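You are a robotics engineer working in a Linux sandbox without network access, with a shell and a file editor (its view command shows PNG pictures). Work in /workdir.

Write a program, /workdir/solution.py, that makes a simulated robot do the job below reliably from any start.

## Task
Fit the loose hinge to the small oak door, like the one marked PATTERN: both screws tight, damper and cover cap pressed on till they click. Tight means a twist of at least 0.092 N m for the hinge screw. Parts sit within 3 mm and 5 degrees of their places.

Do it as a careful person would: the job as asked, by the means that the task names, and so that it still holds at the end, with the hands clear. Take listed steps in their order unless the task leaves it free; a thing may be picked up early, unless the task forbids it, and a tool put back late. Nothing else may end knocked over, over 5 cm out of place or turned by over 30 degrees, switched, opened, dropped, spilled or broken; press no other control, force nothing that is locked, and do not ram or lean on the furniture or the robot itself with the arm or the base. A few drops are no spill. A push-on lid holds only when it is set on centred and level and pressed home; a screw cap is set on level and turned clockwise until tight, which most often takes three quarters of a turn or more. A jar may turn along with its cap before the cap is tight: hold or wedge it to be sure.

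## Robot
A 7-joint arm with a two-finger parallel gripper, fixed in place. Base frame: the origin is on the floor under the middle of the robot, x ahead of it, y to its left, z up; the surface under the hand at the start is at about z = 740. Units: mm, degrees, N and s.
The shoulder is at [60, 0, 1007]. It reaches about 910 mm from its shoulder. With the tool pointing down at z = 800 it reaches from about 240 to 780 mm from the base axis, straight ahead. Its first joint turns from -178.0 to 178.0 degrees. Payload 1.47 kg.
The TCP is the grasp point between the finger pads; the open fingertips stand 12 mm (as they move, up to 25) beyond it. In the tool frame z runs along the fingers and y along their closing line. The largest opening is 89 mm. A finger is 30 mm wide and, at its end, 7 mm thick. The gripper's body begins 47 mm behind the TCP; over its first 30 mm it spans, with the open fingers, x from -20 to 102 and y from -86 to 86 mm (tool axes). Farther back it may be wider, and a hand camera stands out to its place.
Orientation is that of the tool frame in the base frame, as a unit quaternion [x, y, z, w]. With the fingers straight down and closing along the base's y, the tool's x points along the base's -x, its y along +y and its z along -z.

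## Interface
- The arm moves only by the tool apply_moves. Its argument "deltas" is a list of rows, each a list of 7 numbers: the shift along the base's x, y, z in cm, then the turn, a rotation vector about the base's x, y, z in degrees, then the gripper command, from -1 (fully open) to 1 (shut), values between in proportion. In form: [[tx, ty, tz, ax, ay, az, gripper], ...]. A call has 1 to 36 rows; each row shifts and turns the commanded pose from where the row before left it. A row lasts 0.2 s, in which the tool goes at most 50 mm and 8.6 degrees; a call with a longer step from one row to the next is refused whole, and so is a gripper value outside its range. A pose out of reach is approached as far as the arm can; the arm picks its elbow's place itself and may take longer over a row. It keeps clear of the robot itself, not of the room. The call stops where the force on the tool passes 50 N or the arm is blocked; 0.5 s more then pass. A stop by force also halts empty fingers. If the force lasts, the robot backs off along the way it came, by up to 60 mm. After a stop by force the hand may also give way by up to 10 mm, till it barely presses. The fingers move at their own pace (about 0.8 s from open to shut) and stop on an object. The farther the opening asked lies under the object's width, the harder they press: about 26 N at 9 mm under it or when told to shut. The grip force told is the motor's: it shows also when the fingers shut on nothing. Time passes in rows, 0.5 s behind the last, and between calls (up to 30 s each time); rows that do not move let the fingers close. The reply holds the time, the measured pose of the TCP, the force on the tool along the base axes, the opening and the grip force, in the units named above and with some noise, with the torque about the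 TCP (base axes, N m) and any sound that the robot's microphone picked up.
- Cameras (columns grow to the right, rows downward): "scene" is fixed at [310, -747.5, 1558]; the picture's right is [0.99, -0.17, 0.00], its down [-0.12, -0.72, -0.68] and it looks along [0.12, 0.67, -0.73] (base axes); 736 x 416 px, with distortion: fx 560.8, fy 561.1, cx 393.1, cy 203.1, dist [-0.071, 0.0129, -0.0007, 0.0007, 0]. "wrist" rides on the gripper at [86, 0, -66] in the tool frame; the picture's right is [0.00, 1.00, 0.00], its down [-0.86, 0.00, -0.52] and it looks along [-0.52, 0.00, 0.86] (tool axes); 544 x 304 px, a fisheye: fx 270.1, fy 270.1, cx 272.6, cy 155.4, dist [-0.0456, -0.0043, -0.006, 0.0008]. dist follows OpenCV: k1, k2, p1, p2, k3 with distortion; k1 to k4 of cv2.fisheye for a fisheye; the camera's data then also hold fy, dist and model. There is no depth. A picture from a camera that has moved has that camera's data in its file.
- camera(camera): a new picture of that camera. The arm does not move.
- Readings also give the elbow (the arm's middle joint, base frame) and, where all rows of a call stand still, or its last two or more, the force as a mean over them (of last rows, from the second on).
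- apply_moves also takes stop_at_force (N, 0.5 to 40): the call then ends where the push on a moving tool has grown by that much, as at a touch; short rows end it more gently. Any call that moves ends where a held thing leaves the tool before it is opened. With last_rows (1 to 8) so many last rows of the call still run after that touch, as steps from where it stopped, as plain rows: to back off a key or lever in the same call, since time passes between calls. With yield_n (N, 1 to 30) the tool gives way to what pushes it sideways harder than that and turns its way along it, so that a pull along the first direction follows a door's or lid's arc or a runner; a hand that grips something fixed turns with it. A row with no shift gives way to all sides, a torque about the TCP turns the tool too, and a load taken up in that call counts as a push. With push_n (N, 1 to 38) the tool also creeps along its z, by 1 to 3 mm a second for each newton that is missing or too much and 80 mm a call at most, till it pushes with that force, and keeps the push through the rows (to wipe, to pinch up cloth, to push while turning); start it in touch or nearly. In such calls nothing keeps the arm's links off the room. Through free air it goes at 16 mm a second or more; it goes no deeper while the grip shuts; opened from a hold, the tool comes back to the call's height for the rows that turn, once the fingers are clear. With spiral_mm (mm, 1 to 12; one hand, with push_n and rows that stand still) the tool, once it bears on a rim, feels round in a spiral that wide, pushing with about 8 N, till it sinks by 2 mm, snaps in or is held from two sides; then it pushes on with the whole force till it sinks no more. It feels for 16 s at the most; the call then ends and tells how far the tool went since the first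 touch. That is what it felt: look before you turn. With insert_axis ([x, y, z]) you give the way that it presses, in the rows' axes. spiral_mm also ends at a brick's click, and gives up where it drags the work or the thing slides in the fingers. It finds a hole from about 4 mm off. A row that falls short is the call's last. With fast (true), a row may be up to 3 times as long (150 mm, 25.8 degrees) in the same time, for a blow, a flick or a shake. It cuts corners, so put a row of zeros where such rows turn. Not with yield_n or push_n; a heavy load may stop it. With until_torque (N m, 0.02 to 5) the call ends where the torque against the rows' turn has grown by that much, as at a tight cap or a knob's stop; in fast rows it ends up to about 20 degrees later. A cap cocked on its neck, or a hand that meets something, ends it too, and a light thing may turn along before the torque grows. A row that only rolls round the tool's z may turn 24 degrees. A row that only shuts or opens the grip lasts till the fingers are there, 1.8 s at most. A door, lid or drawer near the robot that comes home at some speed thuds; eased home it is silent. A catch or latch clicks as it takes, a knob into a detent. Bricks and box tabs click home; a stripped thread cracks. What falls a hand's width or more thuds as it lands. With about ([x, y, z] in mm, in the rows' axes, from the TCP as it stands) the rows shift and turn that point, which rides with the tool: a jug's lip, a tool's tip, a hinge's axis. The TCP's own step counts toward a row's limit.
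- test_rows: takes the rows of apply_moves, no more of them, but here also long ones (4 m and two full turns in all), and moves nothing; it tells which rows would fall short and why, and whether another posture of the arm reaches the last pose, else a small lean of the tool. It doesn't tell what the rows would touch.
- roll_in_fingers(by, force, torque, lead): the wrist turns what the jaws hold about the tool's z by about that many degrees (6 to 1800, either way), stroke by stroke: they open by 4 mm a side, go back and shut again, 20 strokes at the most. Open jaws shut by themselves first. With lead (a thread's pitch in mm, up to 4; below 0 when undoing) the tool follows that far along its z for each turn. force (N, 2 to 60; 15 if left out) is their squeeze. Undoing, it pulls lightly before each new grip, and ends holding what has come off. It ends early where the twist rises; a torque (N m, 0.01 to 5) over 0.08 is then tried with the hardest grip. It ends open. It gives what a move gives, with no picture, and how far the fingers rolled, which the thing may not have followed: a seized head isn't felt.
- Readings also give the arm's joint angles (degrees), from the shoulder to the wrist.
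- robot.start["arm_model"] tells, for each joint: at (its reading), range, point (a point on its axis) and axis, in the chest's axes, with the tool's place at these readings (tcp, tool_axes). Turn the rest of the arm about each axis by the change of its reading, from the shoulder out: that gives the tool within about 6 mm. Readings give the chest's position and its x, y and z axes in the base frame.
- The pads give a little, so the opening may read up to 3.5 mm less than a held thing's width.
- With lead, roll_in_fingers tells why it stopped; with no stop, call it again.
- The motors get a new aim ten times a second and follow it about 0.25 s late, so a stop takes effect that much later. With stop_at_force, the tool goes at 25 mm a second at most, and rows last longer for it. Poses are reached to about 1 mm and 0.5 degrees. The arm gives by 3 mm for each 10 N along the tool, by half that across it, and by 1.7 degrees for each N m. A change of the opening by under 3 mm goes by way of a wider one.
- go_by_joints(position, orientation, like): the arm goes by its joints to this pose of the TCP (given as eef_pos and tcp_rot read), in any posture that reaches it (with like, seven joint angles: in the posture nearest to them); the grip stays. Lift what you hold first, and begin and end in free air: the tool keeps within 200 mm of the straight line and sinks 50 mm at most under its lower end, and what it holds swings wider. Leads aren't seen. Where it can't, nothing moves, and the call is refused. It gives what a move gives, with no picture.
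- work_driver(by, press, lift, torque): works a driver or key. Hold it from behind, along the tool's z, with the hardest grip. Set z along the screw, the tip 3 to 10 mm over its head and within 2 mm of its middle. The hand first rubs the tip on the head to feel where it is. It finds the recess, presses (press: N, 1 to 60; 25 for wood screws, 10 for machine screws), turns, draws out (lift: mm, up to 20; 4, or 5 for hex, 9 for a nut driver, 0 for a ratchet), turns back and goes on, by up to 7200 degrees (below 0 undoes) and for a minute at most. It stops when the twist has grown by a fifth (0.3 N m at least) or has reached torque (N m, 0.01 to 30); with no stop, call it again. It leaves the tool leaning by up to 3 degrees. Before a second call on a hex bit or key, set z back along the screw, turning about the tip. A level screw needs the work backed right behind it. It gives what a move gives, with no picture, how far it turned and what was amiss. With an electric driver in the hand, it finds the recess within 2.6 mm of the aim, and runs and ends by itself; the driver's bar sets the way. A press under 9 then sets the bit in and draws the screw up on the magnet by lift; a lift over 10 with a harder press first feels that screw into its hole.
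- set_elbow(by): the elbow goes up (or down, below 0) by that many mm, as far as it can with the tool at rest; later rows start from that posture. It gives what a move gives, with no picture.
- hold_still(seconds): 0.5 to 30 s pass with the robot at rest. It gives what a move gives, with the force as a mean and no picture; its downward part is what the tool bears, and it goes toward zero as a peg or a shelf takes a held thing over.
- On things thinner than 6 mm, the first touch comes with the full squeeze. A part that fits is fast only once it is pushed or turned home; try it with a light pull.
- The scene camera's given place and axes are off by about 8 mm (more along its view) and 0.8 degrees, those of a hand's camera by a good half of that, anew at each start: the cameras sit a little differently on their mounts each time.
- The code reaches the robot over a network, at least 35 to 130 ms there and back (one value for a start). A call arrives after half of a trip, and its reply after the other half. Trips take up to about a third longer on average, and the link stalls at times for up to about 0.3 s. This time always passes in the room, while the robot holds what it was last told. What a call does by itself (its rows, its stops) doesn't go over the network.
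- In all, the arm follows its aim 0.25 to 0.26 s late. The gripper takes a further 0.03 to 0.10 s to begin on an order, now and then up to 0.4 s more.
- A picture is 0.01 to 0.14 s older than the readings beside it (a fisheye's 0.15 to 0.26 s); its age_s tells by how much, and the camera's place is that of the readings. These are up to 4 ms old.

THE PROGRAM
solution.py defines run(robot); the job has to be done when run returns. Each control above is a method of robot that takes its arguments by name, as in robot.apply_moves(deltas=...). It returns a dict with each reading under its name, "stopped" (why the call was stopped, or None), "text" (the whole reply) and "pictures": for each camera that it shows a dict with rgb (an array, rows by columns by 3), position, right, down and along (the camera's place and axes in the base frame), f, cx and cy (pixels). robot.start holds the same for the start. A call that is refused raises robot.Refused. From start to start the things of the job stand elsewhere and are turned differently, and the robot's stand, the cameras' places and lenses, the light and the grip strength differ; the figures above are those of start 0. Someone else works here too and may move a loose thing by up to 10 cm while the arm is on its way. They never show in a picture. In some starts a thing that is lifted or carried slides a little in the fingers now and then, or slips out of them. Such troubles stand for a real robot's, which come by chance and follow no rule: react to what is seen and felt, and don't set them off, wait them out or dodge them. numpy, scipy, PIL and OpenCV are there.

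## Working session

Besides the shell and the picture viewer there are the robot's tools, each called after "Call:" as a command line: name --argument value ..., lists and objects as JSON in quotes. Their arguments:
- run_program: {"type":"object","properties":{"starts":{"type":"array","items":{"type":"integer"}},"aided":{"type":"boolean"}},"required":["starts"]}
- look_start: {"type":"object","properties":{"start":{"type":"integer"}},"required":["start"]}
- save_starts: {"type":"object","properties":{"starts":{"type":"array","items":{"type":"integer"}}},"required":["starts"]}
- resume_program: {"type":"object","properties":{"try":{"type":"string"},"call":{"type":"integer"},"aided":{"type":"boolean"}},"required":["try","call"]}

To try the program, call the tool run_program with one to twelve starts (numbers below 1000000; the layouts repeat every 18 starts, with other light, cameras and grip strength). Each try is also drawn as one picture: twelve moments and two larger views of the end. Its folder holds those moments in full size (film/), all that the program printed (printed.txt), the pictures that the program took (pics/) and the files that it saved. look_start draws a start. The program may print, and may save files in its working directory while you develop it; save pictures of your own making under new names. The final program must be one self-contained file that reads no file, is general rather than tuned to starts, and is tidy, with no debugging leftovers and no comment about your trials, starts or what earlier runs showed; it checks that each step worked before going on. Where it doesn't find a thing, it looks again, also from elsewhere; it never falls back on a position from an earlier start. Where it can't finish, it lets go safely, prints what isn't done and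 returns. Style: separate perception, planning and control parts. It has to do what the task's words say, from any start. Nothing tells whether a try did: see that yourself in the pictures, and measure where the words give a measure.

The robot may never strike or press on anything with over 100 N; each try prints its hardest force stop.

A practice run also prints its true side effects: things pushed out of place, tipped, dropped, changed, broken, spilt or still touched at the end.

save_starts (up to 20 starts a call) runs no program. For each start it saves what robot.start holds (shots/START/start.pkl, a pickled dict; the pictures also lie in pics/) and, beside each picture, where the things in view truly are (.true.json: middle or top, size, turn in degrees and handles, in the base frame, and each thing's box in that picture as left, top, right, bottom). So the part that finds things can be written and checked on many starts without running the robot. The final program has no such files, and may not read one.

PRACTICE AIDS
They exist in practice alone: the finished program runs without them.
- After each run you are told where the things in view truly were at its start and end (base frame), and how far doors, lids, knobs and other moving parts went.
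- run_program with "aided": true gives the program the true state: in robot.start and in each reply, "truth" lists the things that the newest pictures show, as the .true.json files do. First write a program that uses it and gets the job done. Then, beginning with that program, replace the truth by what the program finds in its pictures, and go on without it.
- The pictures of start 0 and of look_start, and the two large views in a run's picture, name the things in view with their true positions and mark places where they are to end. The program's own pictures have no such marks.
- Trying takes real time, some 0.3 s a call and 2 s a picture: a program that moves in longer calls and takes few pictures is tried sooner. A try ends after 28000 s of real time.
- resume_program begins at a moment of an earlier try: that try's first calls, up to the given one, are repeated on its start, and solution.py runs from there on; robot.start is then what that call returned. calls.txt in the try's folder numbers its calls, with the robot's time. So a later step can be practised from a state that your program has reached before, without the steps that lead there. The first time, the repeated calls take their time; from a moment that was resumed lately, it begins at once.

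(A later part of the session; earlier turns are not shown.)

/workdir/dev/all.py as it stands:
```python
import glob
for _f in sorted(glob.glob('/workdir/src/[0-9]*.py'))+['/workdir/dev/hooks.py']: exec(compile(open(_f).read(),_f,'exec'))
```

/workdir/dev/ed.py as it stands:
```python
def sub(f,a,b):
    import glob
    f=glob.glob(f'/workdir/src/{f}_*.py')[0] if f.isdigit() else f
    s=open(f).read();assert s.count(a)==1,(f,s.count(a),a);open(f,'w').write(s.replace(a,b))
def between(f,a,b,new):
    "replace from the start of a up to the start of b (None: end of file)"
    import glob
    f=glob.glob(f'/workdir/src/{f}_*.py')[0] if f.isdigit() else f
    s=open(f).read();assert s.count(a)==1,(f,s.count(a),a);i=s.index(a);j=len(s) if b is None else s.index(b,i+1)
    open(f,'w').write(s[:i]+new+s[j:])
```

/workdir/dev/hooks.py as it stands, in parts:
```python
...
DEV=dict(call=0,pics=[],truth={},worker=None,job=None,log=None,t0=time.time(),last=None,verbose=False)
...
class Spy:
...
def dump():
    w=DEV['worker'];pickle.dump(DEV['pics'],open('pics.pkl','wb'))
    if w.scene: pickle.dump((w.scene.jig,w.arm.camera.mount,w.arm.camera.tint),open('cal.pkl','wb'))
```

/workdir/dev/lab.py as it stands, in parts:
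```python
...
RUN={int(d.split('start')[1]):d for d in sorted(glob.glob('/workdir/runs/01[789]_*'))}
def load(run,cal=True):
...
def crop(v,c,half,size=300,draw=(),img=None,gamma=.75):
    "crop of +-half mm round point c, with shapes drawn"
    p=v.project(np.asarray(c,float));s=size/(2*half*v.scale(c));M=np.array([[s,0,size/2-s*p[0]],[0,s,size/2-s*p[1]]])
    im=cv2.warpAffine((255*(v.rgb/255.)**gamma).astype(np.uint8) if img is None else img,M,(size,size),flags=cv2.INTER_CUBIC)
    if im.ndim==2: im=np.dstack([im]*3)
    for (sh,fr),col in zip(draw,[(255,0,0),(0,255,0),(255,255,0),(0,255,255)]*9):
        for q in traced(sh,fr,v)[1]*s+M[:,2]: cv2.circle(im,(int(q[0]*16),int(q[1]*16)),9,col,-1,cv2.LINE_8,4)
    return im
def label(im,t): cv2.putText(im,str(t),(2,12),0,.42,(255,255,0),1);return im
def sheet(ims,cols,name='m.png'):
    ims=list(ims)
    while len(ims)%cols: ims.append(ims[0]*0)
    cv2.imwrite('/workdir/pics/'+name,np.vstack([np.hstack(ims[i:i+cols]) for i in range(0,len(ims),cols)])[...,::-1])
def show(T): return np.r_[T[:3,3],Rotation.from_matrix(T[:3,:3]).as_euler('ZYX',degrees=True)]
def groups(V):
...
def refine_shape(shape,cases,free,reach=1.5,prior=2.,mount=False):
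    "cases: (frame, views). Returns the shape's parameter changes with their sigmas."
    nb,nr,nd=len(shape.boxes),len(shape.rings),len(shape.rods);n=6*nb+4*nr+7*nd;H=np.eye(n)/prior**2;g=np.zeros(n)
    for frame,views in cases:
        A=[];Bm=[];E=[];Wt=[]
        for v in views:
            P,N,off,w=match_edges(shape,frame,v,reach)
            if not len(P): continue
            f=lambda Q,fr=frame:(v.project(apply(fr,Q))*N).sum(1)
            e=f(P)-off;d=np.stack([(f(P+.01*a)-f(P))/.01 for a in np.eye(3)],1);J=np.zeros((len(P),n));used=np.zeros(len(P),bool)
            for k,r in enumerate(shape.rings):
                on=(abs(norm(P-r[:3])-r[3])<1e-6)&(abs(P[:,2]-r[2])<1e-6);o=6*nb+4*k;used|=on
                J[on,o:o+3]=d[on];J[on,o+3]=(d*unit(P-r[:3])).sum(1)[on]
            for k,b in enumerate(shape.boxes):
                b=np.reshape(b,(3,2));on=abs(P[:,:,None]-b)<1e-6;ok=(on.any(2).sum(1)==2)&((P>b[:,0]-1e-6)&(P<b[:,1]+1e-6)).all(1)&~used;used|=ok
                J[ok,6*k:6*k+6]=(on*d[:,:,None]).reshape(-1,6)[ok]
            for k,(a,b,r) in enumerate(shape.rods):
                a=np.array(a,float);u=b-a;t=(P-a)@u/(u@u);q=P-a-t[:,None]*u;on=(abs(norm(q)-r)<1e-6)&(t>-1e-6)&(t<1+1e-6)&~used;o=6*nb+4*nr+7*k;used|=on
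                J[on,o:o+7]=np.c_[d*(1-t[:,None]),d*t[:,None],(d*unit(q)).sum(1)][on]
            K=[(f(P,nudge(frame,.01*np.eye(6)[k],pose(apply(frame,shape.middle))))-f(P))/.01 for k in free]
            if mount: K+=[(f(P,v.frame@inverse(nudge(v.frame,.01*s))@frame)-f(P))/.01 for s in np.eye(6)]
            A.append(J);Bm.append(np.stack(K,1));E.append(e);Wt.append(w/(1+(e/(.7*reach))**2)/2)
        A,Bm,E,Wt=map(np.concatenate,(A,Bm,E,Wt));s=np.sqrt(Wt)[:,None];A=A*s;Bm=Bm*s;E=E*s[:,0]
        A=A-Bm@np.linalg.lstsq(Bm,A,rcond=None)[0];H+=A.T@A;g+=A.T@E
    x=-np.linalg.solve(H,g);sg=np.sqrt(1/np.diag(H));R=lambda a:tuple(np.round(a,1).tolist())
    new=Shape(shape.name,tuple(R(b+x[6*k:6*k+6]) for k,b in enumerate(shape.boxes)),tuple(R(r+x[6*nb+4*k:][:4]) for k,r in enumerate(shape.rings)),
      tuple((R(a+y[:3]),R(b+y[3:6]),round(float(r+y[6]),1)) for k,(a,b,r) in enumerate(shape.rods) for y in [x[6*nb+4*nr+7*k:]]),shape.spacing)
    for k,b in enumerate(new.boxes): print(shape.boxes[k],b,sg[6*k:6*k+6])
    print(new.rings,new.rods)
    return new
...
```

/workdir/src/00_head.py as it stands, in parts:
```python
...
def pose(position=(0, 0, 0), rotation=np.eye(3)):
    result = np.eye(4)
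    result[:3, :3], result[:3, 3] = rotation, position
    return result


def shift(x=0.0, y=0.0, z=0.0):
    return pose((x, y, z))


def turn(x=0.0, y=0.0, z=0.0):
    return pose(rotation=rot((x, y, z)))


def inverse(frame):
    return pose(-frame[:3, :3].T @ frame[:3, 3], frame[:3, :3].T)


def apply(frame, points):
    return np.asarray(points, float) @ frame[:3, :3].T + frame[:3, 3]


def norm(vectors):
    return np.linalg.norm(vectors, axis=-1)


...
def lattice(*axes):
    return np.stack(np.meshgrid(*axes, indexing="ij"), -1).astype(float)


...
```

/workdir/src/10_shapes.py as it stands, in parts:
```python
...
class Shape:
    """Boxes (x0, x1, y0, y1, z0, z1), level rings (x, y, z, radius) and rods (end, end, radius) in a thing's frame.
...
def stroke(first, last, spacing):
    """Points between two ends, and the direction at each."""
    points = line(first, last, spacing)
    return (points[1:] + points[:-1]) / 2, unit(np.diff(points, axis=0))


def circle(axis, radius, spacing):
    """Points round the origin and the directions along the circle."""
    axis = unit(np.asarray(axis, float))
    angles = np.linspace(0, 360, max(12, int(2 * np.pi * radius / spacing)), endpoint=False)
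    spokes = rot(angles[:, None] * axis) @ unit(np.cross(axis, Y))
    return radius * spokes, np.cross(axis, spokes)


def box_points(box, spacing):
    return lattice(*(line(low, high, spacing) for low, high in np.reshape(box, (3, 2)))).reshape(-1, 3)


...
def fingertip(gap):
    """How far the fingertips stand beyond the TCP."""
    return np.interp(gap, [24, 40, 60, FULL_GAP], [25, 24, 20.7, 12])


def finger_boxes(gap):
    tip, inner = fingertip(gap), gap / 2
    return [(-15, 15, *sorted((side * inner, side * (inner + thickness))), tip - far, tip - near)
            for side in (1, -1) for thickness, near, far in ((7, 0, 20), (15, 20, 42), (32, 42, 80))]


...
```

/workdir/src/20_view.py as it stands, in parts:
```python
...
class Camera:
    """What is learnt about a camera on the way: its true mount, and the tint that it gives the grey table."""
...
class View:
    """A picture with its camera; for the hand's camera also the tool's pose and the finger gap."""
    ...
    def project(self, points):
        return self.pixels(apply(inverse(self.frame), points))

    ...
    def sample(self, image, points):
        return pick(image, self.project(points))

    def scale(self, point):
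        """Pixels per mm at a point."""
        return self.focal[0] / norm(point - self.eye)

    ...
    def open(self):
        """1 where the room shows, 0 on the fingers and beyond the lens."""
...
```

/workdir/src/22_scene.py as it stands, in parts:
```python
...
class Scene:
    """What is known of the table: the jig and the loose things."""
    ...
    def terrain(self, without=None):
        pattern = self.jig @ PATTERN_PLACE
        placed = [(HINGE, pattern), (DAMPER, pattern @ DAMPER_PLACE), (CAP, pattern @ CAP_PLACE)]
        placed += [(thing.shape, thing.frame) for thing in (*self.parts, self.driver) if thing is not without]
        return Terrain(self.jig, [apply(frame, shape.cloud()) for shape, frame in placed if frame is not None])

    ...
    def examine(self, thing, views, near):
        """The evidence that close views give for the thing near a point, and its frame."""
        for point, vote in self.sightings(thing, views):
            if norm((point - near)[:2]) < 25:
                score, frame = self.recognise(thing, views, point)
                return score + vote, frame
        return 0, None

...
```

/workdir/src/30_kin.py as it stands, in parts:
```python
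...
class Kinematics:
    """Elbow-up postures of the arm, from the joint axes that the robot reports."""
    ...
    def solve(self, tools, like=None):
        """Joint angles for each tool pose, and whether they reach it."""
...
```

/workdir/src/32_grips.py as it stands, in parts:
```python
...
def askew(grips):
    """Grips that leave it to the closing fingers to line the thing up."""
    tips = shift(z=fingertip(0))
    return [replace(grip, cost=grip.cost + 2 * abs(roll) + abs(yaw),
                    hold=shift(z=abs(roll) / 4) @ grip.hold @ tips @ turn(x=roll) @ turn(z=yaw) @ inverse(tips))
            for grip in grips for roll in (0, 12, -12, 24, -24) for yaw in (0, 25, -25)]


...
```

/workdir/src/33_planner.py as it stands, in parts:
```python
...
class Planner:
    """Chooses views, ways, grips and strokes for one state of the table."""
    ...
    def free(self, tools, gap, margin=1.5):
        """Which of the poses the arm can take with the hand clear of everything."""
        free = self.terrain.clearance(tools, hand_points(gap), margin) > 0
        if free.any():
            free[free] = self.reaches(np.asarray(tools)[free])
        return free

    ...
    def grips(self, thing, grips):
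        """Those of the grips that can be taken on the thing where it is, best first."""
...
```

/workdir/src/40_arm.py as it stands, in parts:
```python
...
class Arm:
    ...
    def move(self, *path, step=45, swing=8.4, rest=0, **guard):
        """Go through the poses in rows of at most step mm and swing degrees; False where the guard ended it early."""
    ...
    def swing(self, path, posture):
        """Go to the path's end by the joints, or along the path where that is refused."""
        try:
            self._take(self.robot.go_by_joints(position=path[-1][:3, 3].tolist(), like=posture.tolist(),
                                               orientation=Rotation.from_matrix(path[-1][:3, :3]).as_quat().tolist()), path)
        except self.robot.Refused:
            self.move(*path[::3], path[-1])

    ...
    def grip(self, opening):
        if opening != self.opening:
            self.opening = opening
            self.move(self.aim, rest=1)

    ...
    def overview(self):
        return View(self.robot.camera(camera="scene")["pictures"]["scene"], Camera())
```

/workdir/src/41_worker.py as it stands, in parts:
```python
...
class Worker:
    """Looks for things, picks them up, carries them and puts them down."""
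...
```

```bash
cd /workdir && cut -c1-200 runs/020_start0/log.txt; head -20 runs/020_start0/calls.txt
cat > t.py <<'E'
exec(open('dev/lab.py').read())
FR={}
for L in sorted(RUN):
    V,jig=load(L);S=Scene(jig);out=[]
    for t,vs in groups(V):
        th={'lo':S.hinge,'cl':S.damper}.get(t['name'][:2]) or (S.cap if 'cap' in t['name'] else S.screws[0])
        e,fr=S.examine(th,vs,np.array(t['centre']));out.append((S.parts.index(th),fr))
    FR[L]=jig,out
pickle.dump(FR,open('dev/frames.pkl','wb'))
E
python t.py
cat > t2.py <<'E'
exec(open('dev/lab.py').read())
for L,(jig,out) in pickle.load(open('dev/frames.pkl','rb')).items():
    K=Kinematics(pickle.load(open(f'shots/{L}/start.pkl','rb')));S=Scene(jig)
    for i,fr in out: S.parts[i].frame=fr
    for i,fr in out:
        th=S.parts[i];th.frame=fr
        if i: S.hinge.frame=jig@HINGE_PLACE
        if not th.upright: continue
        P=Planner(K,S.terrain(th));t=time.time()
        place=jig@HINGE_PLACE@[np.eye(4),DAMPER_PLACE,CAP_PLACE,np.eye(4)][i];G=[HINGE_GRIPS,DAMPER_GRIPS,CAP_GRIPS,SCREW_GRIPS][i]
        suits=(lambda hold:P.free([place@hold,shift(z=HOVER)@place@hold],th.width+10).all()) if i<3 else (lambda hold:len(P.stroke(jig@shift(z=10)@SCREW_PLACES[1],hold,18))>5)
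        g=next((g for g in P.grips(th,G) if suits(g.hold)),None);how='direct'
        if g is None: g=next(P.grips(th,G),None);how='park'
        if g is None: g=next(P.grips(th,askew(G)),None);how='askew'
        if g is None or g.cost>0 or i==0: print(L,th.shape.name,show(inverse(jig)@fr).round(),how,g and (show(g.hold@turn(x=180)).round(),g.spare,g.cost),round(time.time()-t,1))
E
python t2.py
```

```text
2 7.0 go_by 1 [0, 0, 0, 0, 0, 0]  -> [12.2, 178.5, 261.8] hd 94 F [-0.4, -0.2, -0.6] Mz 0.0 gap 88.8 q [-14, 18, 0, 88, -5, 72, -107] 
3 7.8 apply 1 [0.0, 0.0, 0.0, 0.0, 0.0, 0.0]  -> [12.0, 178.5, 261.8] hd 94 F [0.7, -0.1, -0.4] Mz -0.05 gap 88.8 q [-14, 18, 0, 88, -5, 72, -107] 
5 10.4 go_by 1 [0, 0, 0, 0, 0, 0]  -> [104.2, 143.0, 259.9] hd 17 F [0.2, -1.0, 0.0] Mz 0.01 gap 88.8 q [-12, 42, -2, 54, -10, 82, -30] 
6 11.2 apply 1 [0.0, 0.0, 0.0, 0.0, 0.0, 0.0]  -> [104.3, 143.1, 260.4] hd 17 F [-1.5, 0.3, -0.4] Mz 0.01 gap 88.8 q [-12, 42, -2, 54, -10, 82, -30] 
8 13.3 go_by 1 [0, 0, 0, 0, 0, 0]  -> [14.7, -40.9, 259.7] hd -69 F [-0.9, -0.6, 0.0] Mz -0.02 gap 88.8 q [-39, 42, 0, 54, 12, 82, 29] 
9 14.1 apply 1 [0.0, 0.0, 0.0, 0.0, 0.0, 0.0]  -> [14.7, -41.4, 260.5] hd -69 F [-0.9, 0.1, -1.0] Mz -0.01 gap 88.8 q [-39, 42, 0, 53, 12, 82, 29] 
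11 16.4 go_by 1 [0, 0, 0, 0, 0, 0]  -> [-15.5, 87.9, 284.0] hd -26 F [0.2, 0.5, -0.4] Mz -0.01 gap 88.8 q [-30, 0, 4, 120, 0, 29, 0] 
12 17.2 apply 1 [0.0, 0.0, 0.0, 0.0, 0.0, 0.0]  -> [-15.2, 87.3, 284.0] hd -26 F [0.3, 0.0, 0.5] Mz -0.02 gap 88.8 q [-30, 0, 4, 119, 0, 29, 0] 
14 20.2 go_by 1 [0, 0, 0, 0, 0, 0]  -> [-214.9, -137.9, 212.8] hd -55 F [-0.3, 0.3, -0.1] Mz 0.0 gap 88.8 q [-44, 3, -11, 129, 2, 17, -2] 
15 21.0 apply 1 [0.0, 0.0, 0.0, 0.0, 0.0, 0.0]  -> [-213.4, -138.0, 213.9] hd -54 F [0.5, 0.4, 0.4] Mz 0.01 gap 88.8 q [-44, 3, -11, 129, 2, 17, -2] 
17 22.8 go_by 1 [0, 0, 0, 0, 0, 0]  -> [-223.0, 112.2, 213.7] hd -33 F [0.2, 0.5, 0.1] Mz 0.04 gap 88.8 q [-33, -35, 0, 163, -1, 21, 1] 
18 23.6 apply 1 [0.0, 0.0, 0.0, 0.0, 0.0, 0.0]  -> [-223.0, 112.1, 213.9] hd -33 F [-0.1, -0.3, -0.2] Mz 0.01 gap 88.8 q [-33, -35, -1, 163, -1, 21, 1] 
20 25.3 go_by 1 [0, 0, 0, 0, 0, 0]  -> [-229.6, 329.6, 213.9] hd 1 F [0.2, 0.2, 0.4] Mz -0.02 gap 88.8 q [1, -57, 0, 174, 0, 32, 0] 
21 26.2 apply 1 [0.0, 0.0, 0.0, 0.0, 0.0, 0.0]  -> [-229.9, 329.4, 214.0] hd 1 F [-0.1, 0.5, -0.2] Mz 0.0 gap 88.8 q [1, -58, 0, 174, 0, 32, 0] 
23 28.4 go_by 1 [0, 0, 0, 0, 0, 0]  -> [-19.5, 348.7, 214.4] hd 2 F [-0.6, -0.1, -0.3] Mz 0.0 gap 88.8 q [2, -4, 1, 137, 0, 16, 0] 
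24 29.1 apply 1 [0.0, 0.0, 0.0, 0.0, 0.0, 0.0]  -> [-19.3, 347.5, 213.8] hd 2 F [0.4, 0.2, 0.0] Mz -0.01 gap 88.8 q [2, -4, 1, 138, 0, 16, 0] 
26 31.2 go_by 1 [0, 0, 0, 0, 0, 0]  -> [180.2, 319.8, 213.5] hd -0 F [-0.8, 0.8, 0.4] Mz 0.0 gap 88.8 q [0, 31, 0, 89, 1, 29, -1] 
27 32.0 apply 1 [0.0, 0.0, 0.0, 0.0, 0.0, 0.0]  -> [180.5, 319.7, 213.8] hd 0 F [1.1, 0.5, 1.1] Mz 0.01 gap 88.8 q [0, 31, 0, 89, 1, 29, -1] 
29 33.5 go_by 1 [0, 0, 0, 0, 0, 0]  -> [183.0, 73.3, 213.8] hd -19 F [1.1, -0.4, 0.4] Mz 0.03 gap 88.8 q [-19, 41, 0, 73, 1, 35, 0] 
30 34.3 apply 1 [0.0, 0.0, 0.0, 0.0, 0.0, 0.0]  -> [182.6, 72.9, 214.0] hd -19 F [-0.2, 0.8, 0.1] Mz 0.02 gap 88.8 q [-19, 41, 0, 73, 1, 35, 0] 
32 35.9 go_by 1 [0, 0, 0, 0, 0, 0]  -> [57.9, -147.0, 214.4] hd -38 F [-0.6, 0.4, -0.1] Mz 0.03 gap 88.8 q [-38, 40, 0, 74, 1, 34, -1] 
33 36.7 apply 1 [0.0, 0.0, 0.0, 0.0, 0.0, 0.0]  -> [58.6, -146.0, 214.0] hd -38 F [-0.1, -0.1, 0.4] Mz 0.02 gap 88.8 q [-38, 40, 0, 75, 1, 34, -1] 
35 38.1 apply 1 [0.0, 0.0, 22.7, 0.0, 0.0, 0.0]  -> [58.5, -145.8, 236.2] hd -38 F [-0.4, 0.2, 0.2] Mz 0.01 gap 88.8 q [-38, 39, 0, 73, 1, 37, -1] 
36 40.4 go_by 1 [0, 0, 0, 0, 0, 0]  -> [-20.0, 15.9, 237.3] hd -111 F [0.7, 0.8, 0.1] Mz 0.0 gap 88.8 q [-30, 23, -2, 87, 7, 65, 76] 
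37 41.8 apply 3 [0.0, 0.0, -125.0, 0.0, 0.0, 0.0]  -> [-19.7, 15.2, 110.9] hd -111 F [-0.7, 0.5, 0.6] Mz 0.02 gap 88.8 q [-32, 30, 0, 97, 7, 48, 75] 
38 42.6 apply 1 [0.0, 0.0, 0.0, 0.0, 0.0, 0.0]  -> [-19.8, 15.1, 111.3] hd -111 F [-0.2, -0.2, -0.1] Mz -0.01 gap 88.8 q [-32, 30, 0, 97, 7, 48, 75] 
40 43.7 apply 2 [0.0, 0.0, 50.0, 0.0, 0.0, 0.0]  -> [-20.9, 15.9, 161.0] hd -111 F [-0.8, 0.5, -0.1] Mz 0.04 gap 88.8 q [-32, 26, -1, 94, 7, 55, 75] 
41 46.0 go_by 1 [0, 0, 0, 0, 0, 0]  -> [-2.7, 15.4, 160.9] hd -30 F [-0.5, 0.1, -0.3] Mz 0.03 gap 88.8 q [-29, 38, 0, 73, 0, 74, 0] 
42 47.0 apply 2 [0.0, 0.0, -49.6, 0.0, 0.0, 0.0]  -> [-2.9, 15.2, 112.2] hd -30 F [0.9, -0.2, 0.0] Mz 0.0 gap 88.8 q [-29, 40, -1, 77, 0, 67, 0] 
43 47.8 apply 1 [0.0, 0.0, 0.0, 0.0, 0.0, 0.0]  -> [-3.2, 15.6, 112.1] hd -30 F [-0.4, -0.2, 1.0] Mz 0.01 gap 88.8 q [-29, 40, -1, 78, 0, 67, 0] 
45 50.1 go_by 1 [0, 0, 0, 0, 0, 0]  -> [-44.6, 39.5, 102.4] hd -30 F [-0.2, -0.8, -0.2] Mz 0.02 gap 88.8 q [-29, 18, -1, 131, 1, 0, 0] 
46 50.9 apply 1 [0.0, 0.0, 0.0, 0.0, 0.0, 0.0]  -> [-44.3, 39.3, 102.4] hd -30 F [0.3, -1.1, -0.2] Mz -0.02 gap 88.8 q [-29, 18, -1, 131, 1, 0, 0] 
48 61.2 apply 1 [0.0, 0.0, 0.0, 0.0, 0.0, 0.0]  -> [-44.5, 39.5, 102.6] hd -30 F [0.3, -0.2, -0.5] Mz 0.01 gap 88.8 q [-29, 18, -1, 131, 1, 0, 0] 
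#### == seat the hinge clock 61.2 real 50
49 64.3 go_by 1 [0, 0, 0, 0, 0, 0]  -> [121.4, 448.4, 209.0] hd 123 F [0.3, -0.2, -0.8] Mz 0.01 gap 88.8 q [11, 44, 2, 57, -6, 77, -110] 
50 65.2 apply 1 [0.0, 0.0, 0.0, 0.0, 0.0, 0.0]  -> [121.2, 448.3, 208.9] hd 123 F [0.1, -0.5, -0.1] Mz -0.01 gap 88.8 q [11, 44, 2, 57, -6, 77, -110] 
52 69.0 go_by 1 [0, 0, 0, 0, 0, 0]  -> [172.4, 346.4, 103.0] hd -40 F [0.9, 0.7, 1.6] Mz 0.01 gap 88.8 q [-2, 56, 0, 55, 12, 65, 33] 
53 69.8 apply 1 [0.0, 0.0, 0.0, 0.0, 0.0, 0.0]  -> [172.3, 346.7, 102.3] hd -40 F [0.8, -0.1, -1.0] Mz 0.0 gap 88.8 q [-2, 56, 0, 55, 12, 65, 33] 
55 74.0 go_by 1 [0, 0, 0, 0, 0, 0]  -> [113.1, 377.5, 149.3] hd 128 F [-0.1, -0.1, 0.2] Mz 0.02 gap 88.8 q [0, 31, 3, 92, 12, 43, -134] 
56 74.8 apply 1 [0.0, 0.0, 0.0, 0.0, 0.0, 0.0]  -> [113.3, 377.6, 149.4] hd 128 F [0.8, -0.7, -0.5] Mz -0.02 gap 88.8 q [0, 31, 3, 92, 12, 43, -134] 
#### examine hinge at [173. 370.  13.] 1.70 [ 152.6  340.7   15.8 -123.   -13.4  -14.5] mid [173.1 370.   12.1] true [173.9 371.6  12.2] yaw 144 tilt 20
#### grip hinge None
58 77.6 apply 1 [0.0, 0.0, 0.0, 0.0, 0.0, 0.0]  -> [113.3, 377.6, 149.4] hd 128 F [-0.6, 0.1, -0.1] Mz 0.03 gap 88.8 q [0, 31, 3, 92, 12, 43, -134] 
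#### == end clock 77.6 real 61
1 0.1 s camera
2 7.0 s go_by_joints
3 7.8 s apply_moves
4 7.9 s camera
5 10.4 s go_by_joints
6 11.2 s apply_moves
7 11.3 s camera
8 13.3 s go_by_joints
9 14.1 s apply_moves
10 14.2 s camera
11 16.4 s go_by_joints
12 17.2 s apply_moves
13 17.3 s camera
14 20.2 s go_by_joints
15 21.0 s apply_moves
16 21.1 s camera
17 22.8 s go_by_joints
18 23.6 s apply_moves
19 23.7 s camera
20 25.3 s go_by_joints
0 hinge [ 153.  341.   17. -123.  -14.  -15.] park (array([-35.,  -0.,  35., 180., -42.,   0.]), 16, 42.0) 1.3
1 hinge [ 82. 299.  19. -41.  -2.   1.] direct (array([-42.,   0.,  34.,   0.,   0.,  -0.]), 16, 6.0) 0.2
2 hinge [119. 357.  18.  25.  -2.  -2.] direct (array([-50.,   0.,  34.,   0.,   0.,  -0.]), 16, 10.0) 0.2
3 hinge [-147.  204.   15. -104.  -14.   -1.] direct (array([-42.,   0.,  31.,   0.,   0.,  -0.]), 16, 0.0) 0.2
3 screw [-144.   32.   15.  -96.    0.    0.] direct (array([ -2.,  -1.,  22.,  30., -20.,  -0.]), 12, 30) 8.5
3 screw [-211.  -49.   15.  -93.    0.    0.] direct (array([ -3.,  -1.,  22.,  15., -20.,  -0.]), 12, 30) 6.4
3 damper [ 219.  413.    0. -149.    0.    0.] direct (array([ -1.,   0.,  30., 180.,  10.,   0.]), 16, 10) 0.1
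4 hinge [-30. 284.  13.  81.  -5.   0.] askew (array([-32.,   5.,  43., 180., -20.,  12.]), 8, 67.5) 3.5
5 hinge [-38. 338.  13.  91.  -5.  -0.] direct (array([-42.,   0.,  31.,   0.,   0.,  -0.]), 16, 0.0) 0.2
5 damper [-126.   62.    0.   61.    0.    0.] direct (array([ 0.,  0., 28.,  0.,  0., -0.]), 8, 8) 0.1
6 hinge [-164.   85.   15.   44.  -14.    0.] direct (array([-42.,   0.,  31.,   0.,   0.,  -0.]), 16, 0.0) 0.2
7 hinge [180. 339.  15. 135. -14.  -0.] direct (array([-32.,   0.,  35.,   0.,  20.,  -0.]), 16, 23.5) 0.3
7 damper [-110.   67.    0.  -54.    0.    0.] askew (array([-8., -5., 30., 25., -5., 11.]), 8, 65) 0.6
8 hinge [  5. 332.  18. 170.  -4.   1.] direct (array([-42.,   0.,  34., 180.,   0.,   0.]), 16, 6.0) 0.2
9 hinge [-121.  184.   15.   67.  -14.    0.] direct (array([-42.,   0.,  31.,   0.,   0.,  -0.]), 16, 0.0) 0.2
10 hinge [-182.  155.   15.   57.  -14.    0.] direct (array([-42.,   0.,  31.,   0.,   0.,  -0.]), 16, 0.0) 0.2
10 screw [  83. -142.   15.   -3.    0.    0.] askew (array([   7.,    5.,   24., -105.,  -42.,  -12.]), 7, 81) 1.8
11 hinge [ 18. 359.  18. 120.  -2.   0.] direct (array([-42.,   0.,  34., 180.,   0.,   0.]), 16, 6.0) 0.2
12 hinge [ 51. 379.  14. 117. -10.   1.] direct (array([-69.,  -0.,  33., 180., -10.,   0.]), 16, 24.0) 0.2
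12 screw [  67. -181.   15.    3.    0.    0.] askew None 1.7
12 damper [-118.  139.    0. -122.    0.    0.] direct (array([  8.,   0.,  28., 180.,   0.,   0.]), 8, 16) 0.1
13 hinge [ 48. 372.  18.  60. -12. -34.] direct (array([-41.,   0.,  39.,  -0.,  10.,  -0.]), 16, 22.0) 0.2
14 hinge [135. 297.  21. -56. -18.   1.] direct (array([-42.,   0.,  31.,   0.,   0.,  -0.]), 16, 0.0) 0.2
14 damper [-112.  165.    0.  144.    0.    0.] askew (array([   8.,    0.,   28., -155.,    0.,    0.]), 16, 33) 0.6
15 hinge [297. 235.  15. -71. -14.  -1.] direct (array([-42.,   0.,  31.,   0.,   0.,  -0.]), 16, 0.0) 0.2
17 hinge [ 208.  287.   15. -148.  -14.   -0.] direct (array([-37.,  -0.,  35., 180., -30.,   0.]), 16, 30.0) 0.3
```

```bash
cd /workdir && cat > t.py <<'E'
exec(open('dev/lab.py').read())
ims=[]
for L in sorted(RUN)[:15]:
    V,jig=load(L)
    G=apply(jig,lattice(np.arange(330,-150,-1.5),np.arange(-60,-560,-1.5),[10])[:,:,0])
    v=[v for v in V if v.tag=='survey'];v=min(v,key=lambda v:norm(v.project(apply(jig,(100,-280,0)))-v.centre))
    im=(255*(v.sample(v.rgb,G)/255)**.7).astype(np.uint8)
    for x0,x1,y0,y1,_,_ in KEEP_OUT: cv2.rectangle(im,(int((-60-y0)/1.5),int((330-x0)/1.5)),(int((-60-y1)/1.5),int((330-x1)/1.5)),(255,0,255))
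    ims.append(label(im,L))
sheet(ims,5)
E
python t.py
```

```text
(no output)
```

View /workdir/pics/m.png

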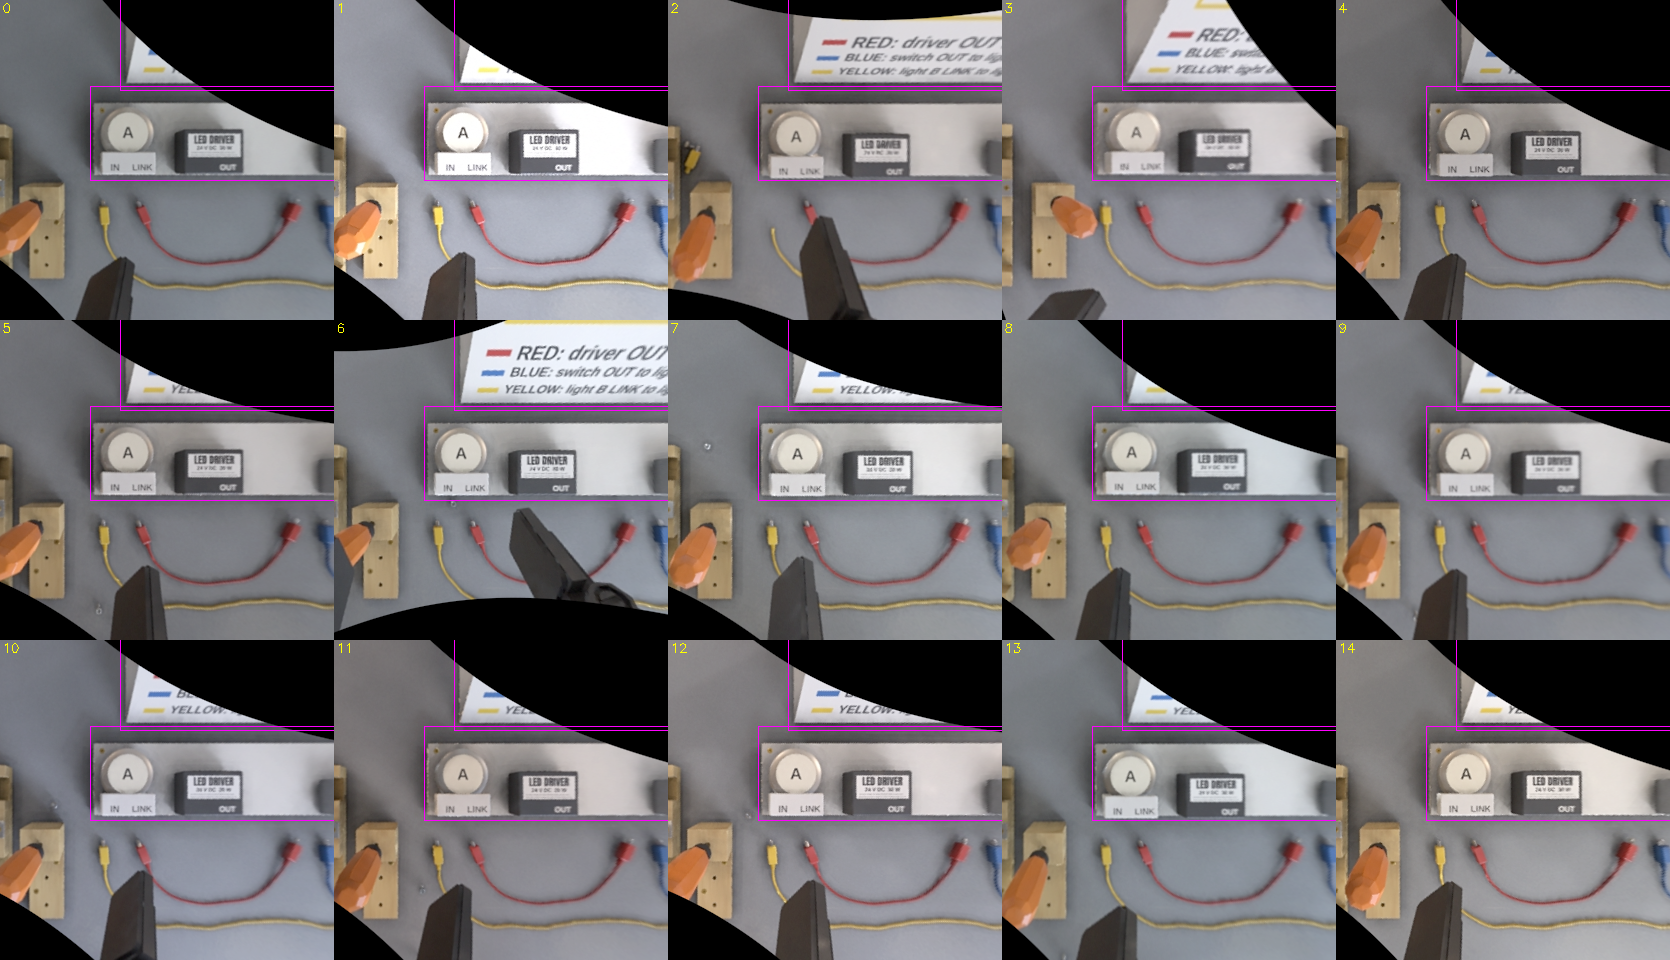

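```bash
cd /workdir && cp solution.py dev/main.py && cat > solution.py <<'E'
exec(open('/workdir/dev/all.py').read())
def run(robot):
    w=DEV['worker']=Worker(Spy(robot));a=w.arm;K=w.kinematics
    v=a.overview();C=v.frame;out=[]
    c=apply(C,[0,0,520])
    for gap,roll in ((16,0),(16,90),(16,180),(40,180),(89,180),(16,270),(16,45),(16,135)):
        R=C[:3,:3]@np.array([[1,0,0],[0,0,-1],[0,1,0]]).T@rot([0,0,roll])
        for tilt in (0,10,20,-10,-20,30):
            T=pose(c,rot(-tilt*C[:3,0])@R)@shift(z=110)
            q,ok=K.solve([T])
            if ok[0]: break
        print(gap,roll,tilt,ok,q)
        try: a.swing([T],q[0]);a.grip(gap);a.move(a.aim,rest=2)
        except Exception as e: print(e);continue
        out.append((robot.camera(camera='scene')['pictures']['scene'],a.tool,a.gap))
    pickle.dump(out,open('hand.pkl','wb'))
E
```

```text
(no output)
```

Call:
run_program --starts '[0]' --aided true

```text
start 0: the program ran to its end; ended at 37 s after 29 calls; force stops 0; side effects: none; picture: runs/021_start0/film.png
truly, at the start (base frame, mm): loose cup hinge middle [778.0, 46.0, 752.0], turned 144.0 degrees; hinge screw middle [442.0, -249.0, 748.0], turned -101.0 degrees; hinge screw middle [452.0, -327.0, 748.0], turned 121.0 degrees; clip-on damper middle [378.0, -204.0, 750.0], turned 170.0 degrees; hinge cover cap middle [430.0, -141.0, 746.0], turned 5.0 degrees
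truly, at the end (base frame, mm): loose cup hinge middle [778.0, 46.0, 752.0], turned 144.0 degrees; hinge screw middle [452.0, -327.0, 748.0], turned 121.0 degrees; clip-on damper middle [378.0, -204.0, 750.0], turned 170.0 degrees; hinge cover cap middle [430.0, -141.0, 746.0], turned 5.0 degrees; orange cross screwdriver middle [639.0, -455.0, 833.0], turned 0.0 degrees; yellow plug middle [612.0, -541.0, 746.0], turned -176.0 degrees
16 0 0 [ True] [[-45.4   -4.59  -1.91 114.44 -50.12  49.45 -10.65]]
16 90 0 [ True] [[-45.39  -4.58  -1.91 114.44 -50.12  49.46  79.37]]
16 180 -10 [ True] [[-46.04  -3.53  -1.7  111.6  -36.62  53.16 159.63]]
40 180 -10 [ True] [[-46.04  -3.53  -1.7  111.6  -36.62  53.16 159.63]]
89 180 -10 [ True] [[-46.04  -3.53  -1.7  111.6  -36.62  53.16 159.63]]
16 270 0 [ True] [[ -45.4    -4.57   -1.91  114.41  -50.11   49.46 -100.65]]
16 45 0 [ True] [[-45.4   -4.59  -1.91 114.45 -50.12  49.45  34.37]]
16 135 0 [ True] [[-45.39  -4.57  -1.91 114.43 -50.12  49.46 124.37]]
```

```bash
cd /workdir && cat > t.py <<'E'
exec(open('dev/lab.py').read())
ims=[]
for p,T,gap in pickle.load(open('runs/021_start0/hand.pkl','rb'))[:6]:
    v=View(p,Camera());e=apply(inverse(T),v.eye);ax=1 if abs(e[0])>abs(e[1]) else 0
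    s=.55;u=np.arange(-140,140,s);z=np.arange(-300,45,s);P=np.zeros((len(z),len(u),3));P[...,ax]=u;P[...,2]=z[:,None]
    im=(255*(v.sample(v.rgb,apply(T,P))/255)**.6).astype(np.uint8)
    for a in range(-120,121,20):
        for b in range(-280,41,20): cv2.circle(im,(int((a+140)/s),int((b+300)/s)),2 if a%100==0 or b%100==0 else 1,(255,255,0),-1)
    ims.append(label(im,'gap %.0f axis %s eye %s'%(gap,'xy'[ax],e.round())))
sheet(ims,3)
E
python t.py
```

```text
(no output)
```

View /workdir/pics/m.png

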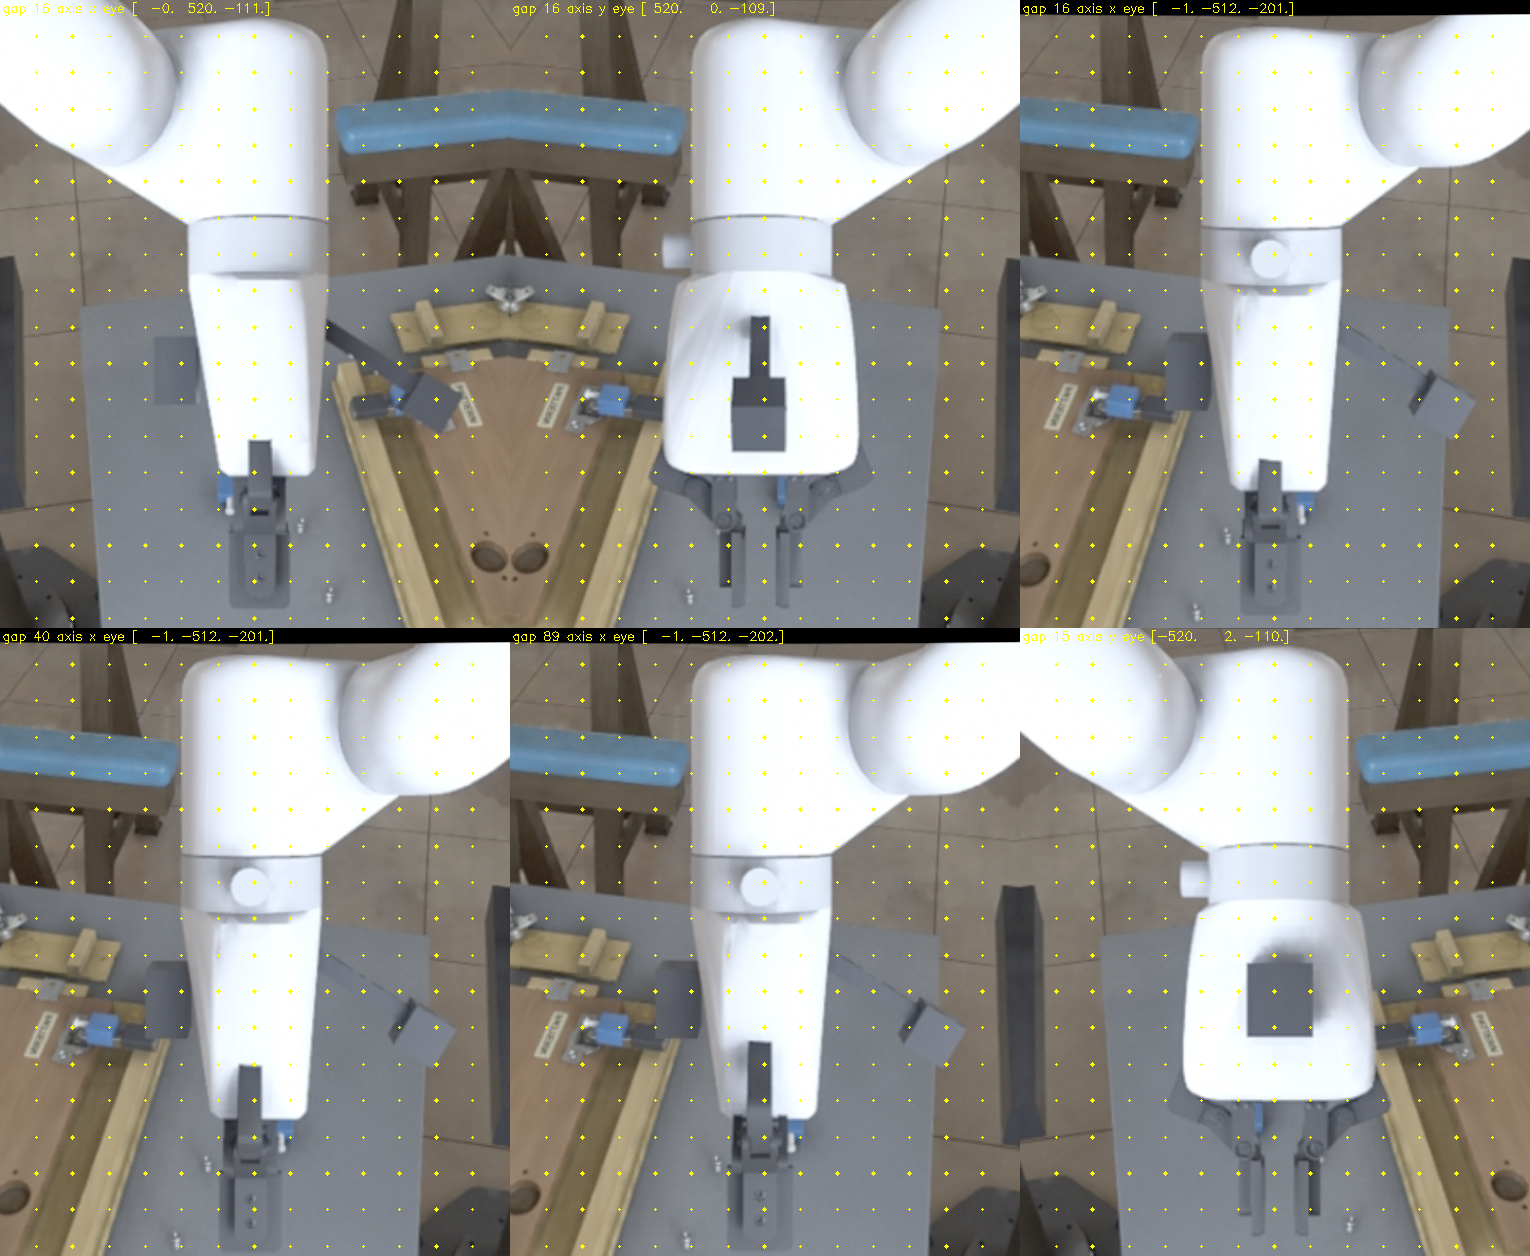

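```bash
cd /workdir && python - <<'E'
exec(open('/workdir/dev/ed.py').read())
between('10','def finger_boxes',None,'''def finger_boxes(gap):
    tip, inner = fingertip(gap), gap / 2
    return [(-15, 15, *sorted((side * inner, side * (inner + thickness))), tip - far, tip - near)
            for side in (1, -1) for thickness, near, far in ((7, 0, 11), (14, 11, 42), (21, 42, 58), (42, 58, 80))]


@cache
def hand_points(gap):
    """Points of the fingers, their links, the gripper's body with its camera, and the wrist."""
    links = 58 + gap / 3
    body = ((-9, 9, -links, links, -77, -40), (-32, 32, -56, 56, -100, -46), (-40, 40, -56, 56, -185, -100),
            (-61, -30, -20, 20, -125, -84), (37, 114, -16, 16, -135, -66), (-41, 41, -41, 41, -300, -185))
    return np.concatenate([box_points(box, 4 + (box[3] - box[2]) / 3) for box in finger_boxes(gap)]
                          + [box_points(box, 21) for box in body])


''')
E
cat > t.py <<'E'
exec(open('dev/lab.py').read())
B=Shape('b',boxes=((68,177,-520,-199,0.5,10),(70,100,-280,-204,10,28),(70,120,-395,-305,10,40)),rods=(((130,-243,10),(130,-243,26),32),),spacing=5)
cases=[]
for L in (6,7,10,11,12,17):
    V,jig=load(L);c=apply(jig,(100,-260,10))
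    cases.append((jig,[v for v in V if v.sample(v.open,c)>.5 and v.scale(c)>.75]))
for r in (5,4,3,2,1.5): B=refine_shape(B,cases,[5],reach=r,prior=4)
ims=[crop(v,apply(j,(100,-270,10)),130,400,[(B,j)]) for j,vs in cases for v in vs[-2:]]
sheet(ims,4);print(len(hand_points(20)))
E
python t.py | tail -5
```

```text
(68, 177, -520, -199, 0.5, 10) (68.1, 176.3, -522.3, -198.8, 1.4, 11.3) [0.03 0.05 0.36 0.06 0.08 0.07]
(70, 100, -280, -204, 10, 28) (69.3, 100.9, -280.9, -202.6, 13.2, 28.5) [0.05 0.08 0.09 0.11 0.16 0.11]
(70, 120, -395, -305, 10, 40) (70.2, 122.6, -396.5, -305.6, 10.8, 40.3) [0.04 0.11 0.15 0.08 0.18 0.1 ]
() (((129.4, -243.7, 13.0), (130.7, -242.8, 26.5), 32.4),)Traceback (most recent call last):
  File "/workdir/t.py", line 7, in <module>
    for r in (5,4,3,2,1.5): B=refine_shape(B,cases,[5],reach=r,prior=4)
                              ~~~~~~~~~~~~^^^^^^^^^^^^^^^^^^^^^^^^^^^^^
  File "<string>", line 60, in refine_shape
    val = self.func(instance)
  File "/workdir/src/10_shapes.py", line 29, in middle
    points = self.cloud(20)
  File "/workdir/src/10_shapes.py", line 22, in cloud
    for first, last, radius in self.rods + self.bulk:
                               ~~~~~~~~~~^~~~~~~~~~~
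TypeError: can only concatenate tuple (not "int") to tuple
```

View /workdir/pics/m.png

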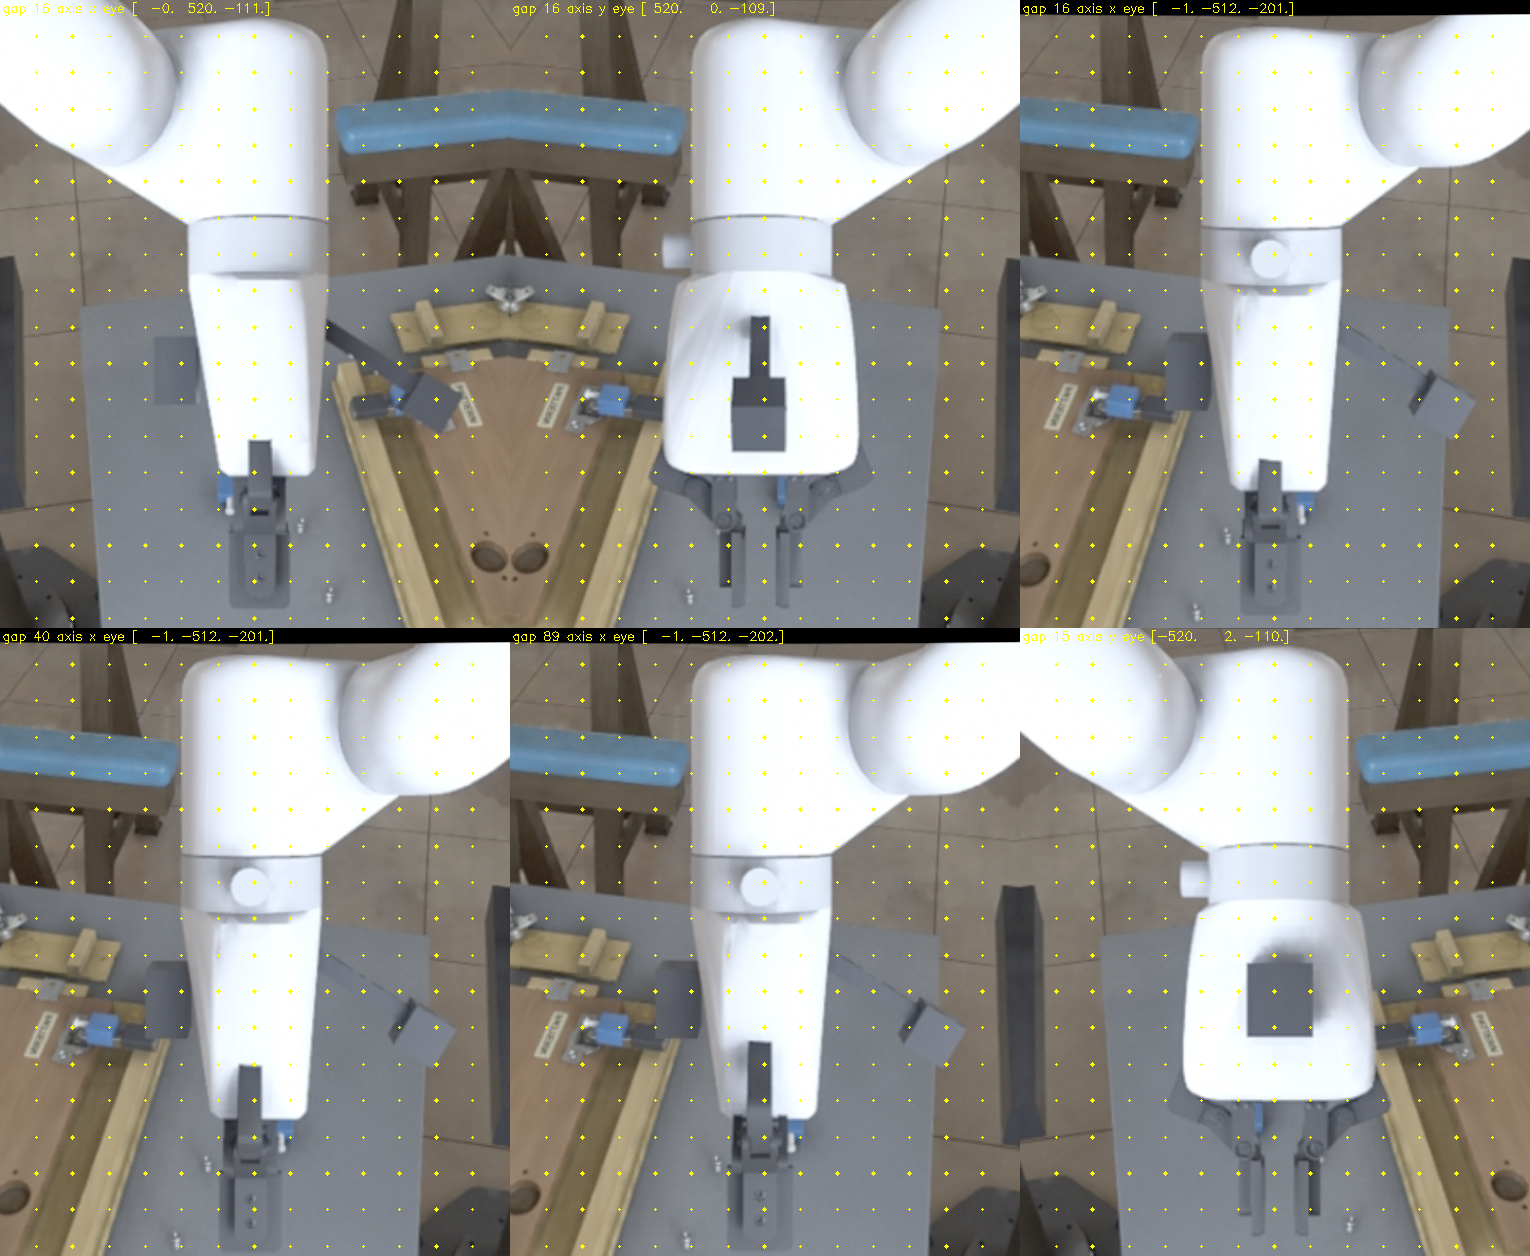

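```bash
cd /workdir && sed -i 's/\]\]),shape.spacing)/]]),spacing=shape.spacing)/' dev/lab.py && sed -i 's/130,400,\[(B,j)\]) for j,vs in cases for v in vs\[-2:\]/130,400,[(B,j)]) for j,vs in cases for v in vs[-1:]/; s/sheet(ims,4)/sheet(ims,3)/' t.py && rm pics/m.png && python t.py | tail -5
```

```text
(68.5, 174.7, -521.1, -199.3, 0.9, 16.0) (68.5, 174.3, -520.9, -199.5, 0.8, 16.9) [0.04 0.05 0.48 0.06 0.08 0.07]
(68.6, 100.8, -281.3, -200.3, 18.1, 29.1) (68.6, 100.7, -281.2, -200.1, 18.1, 29.2) [0.06 0.09 0.1  0.13 0.13 0.15]
(71.0, 125.4, -396.2, -305.9, 10.8, 42.7) (71.2, 125.3, -396.1, -305.9, 10.8, 43.2) [0.07 0.11 0.14 0.13 4.   0.13]
() (((131.0, -244.2, 13.3), (131.0, -242.2, 26.6), 32.8),)
1077
```

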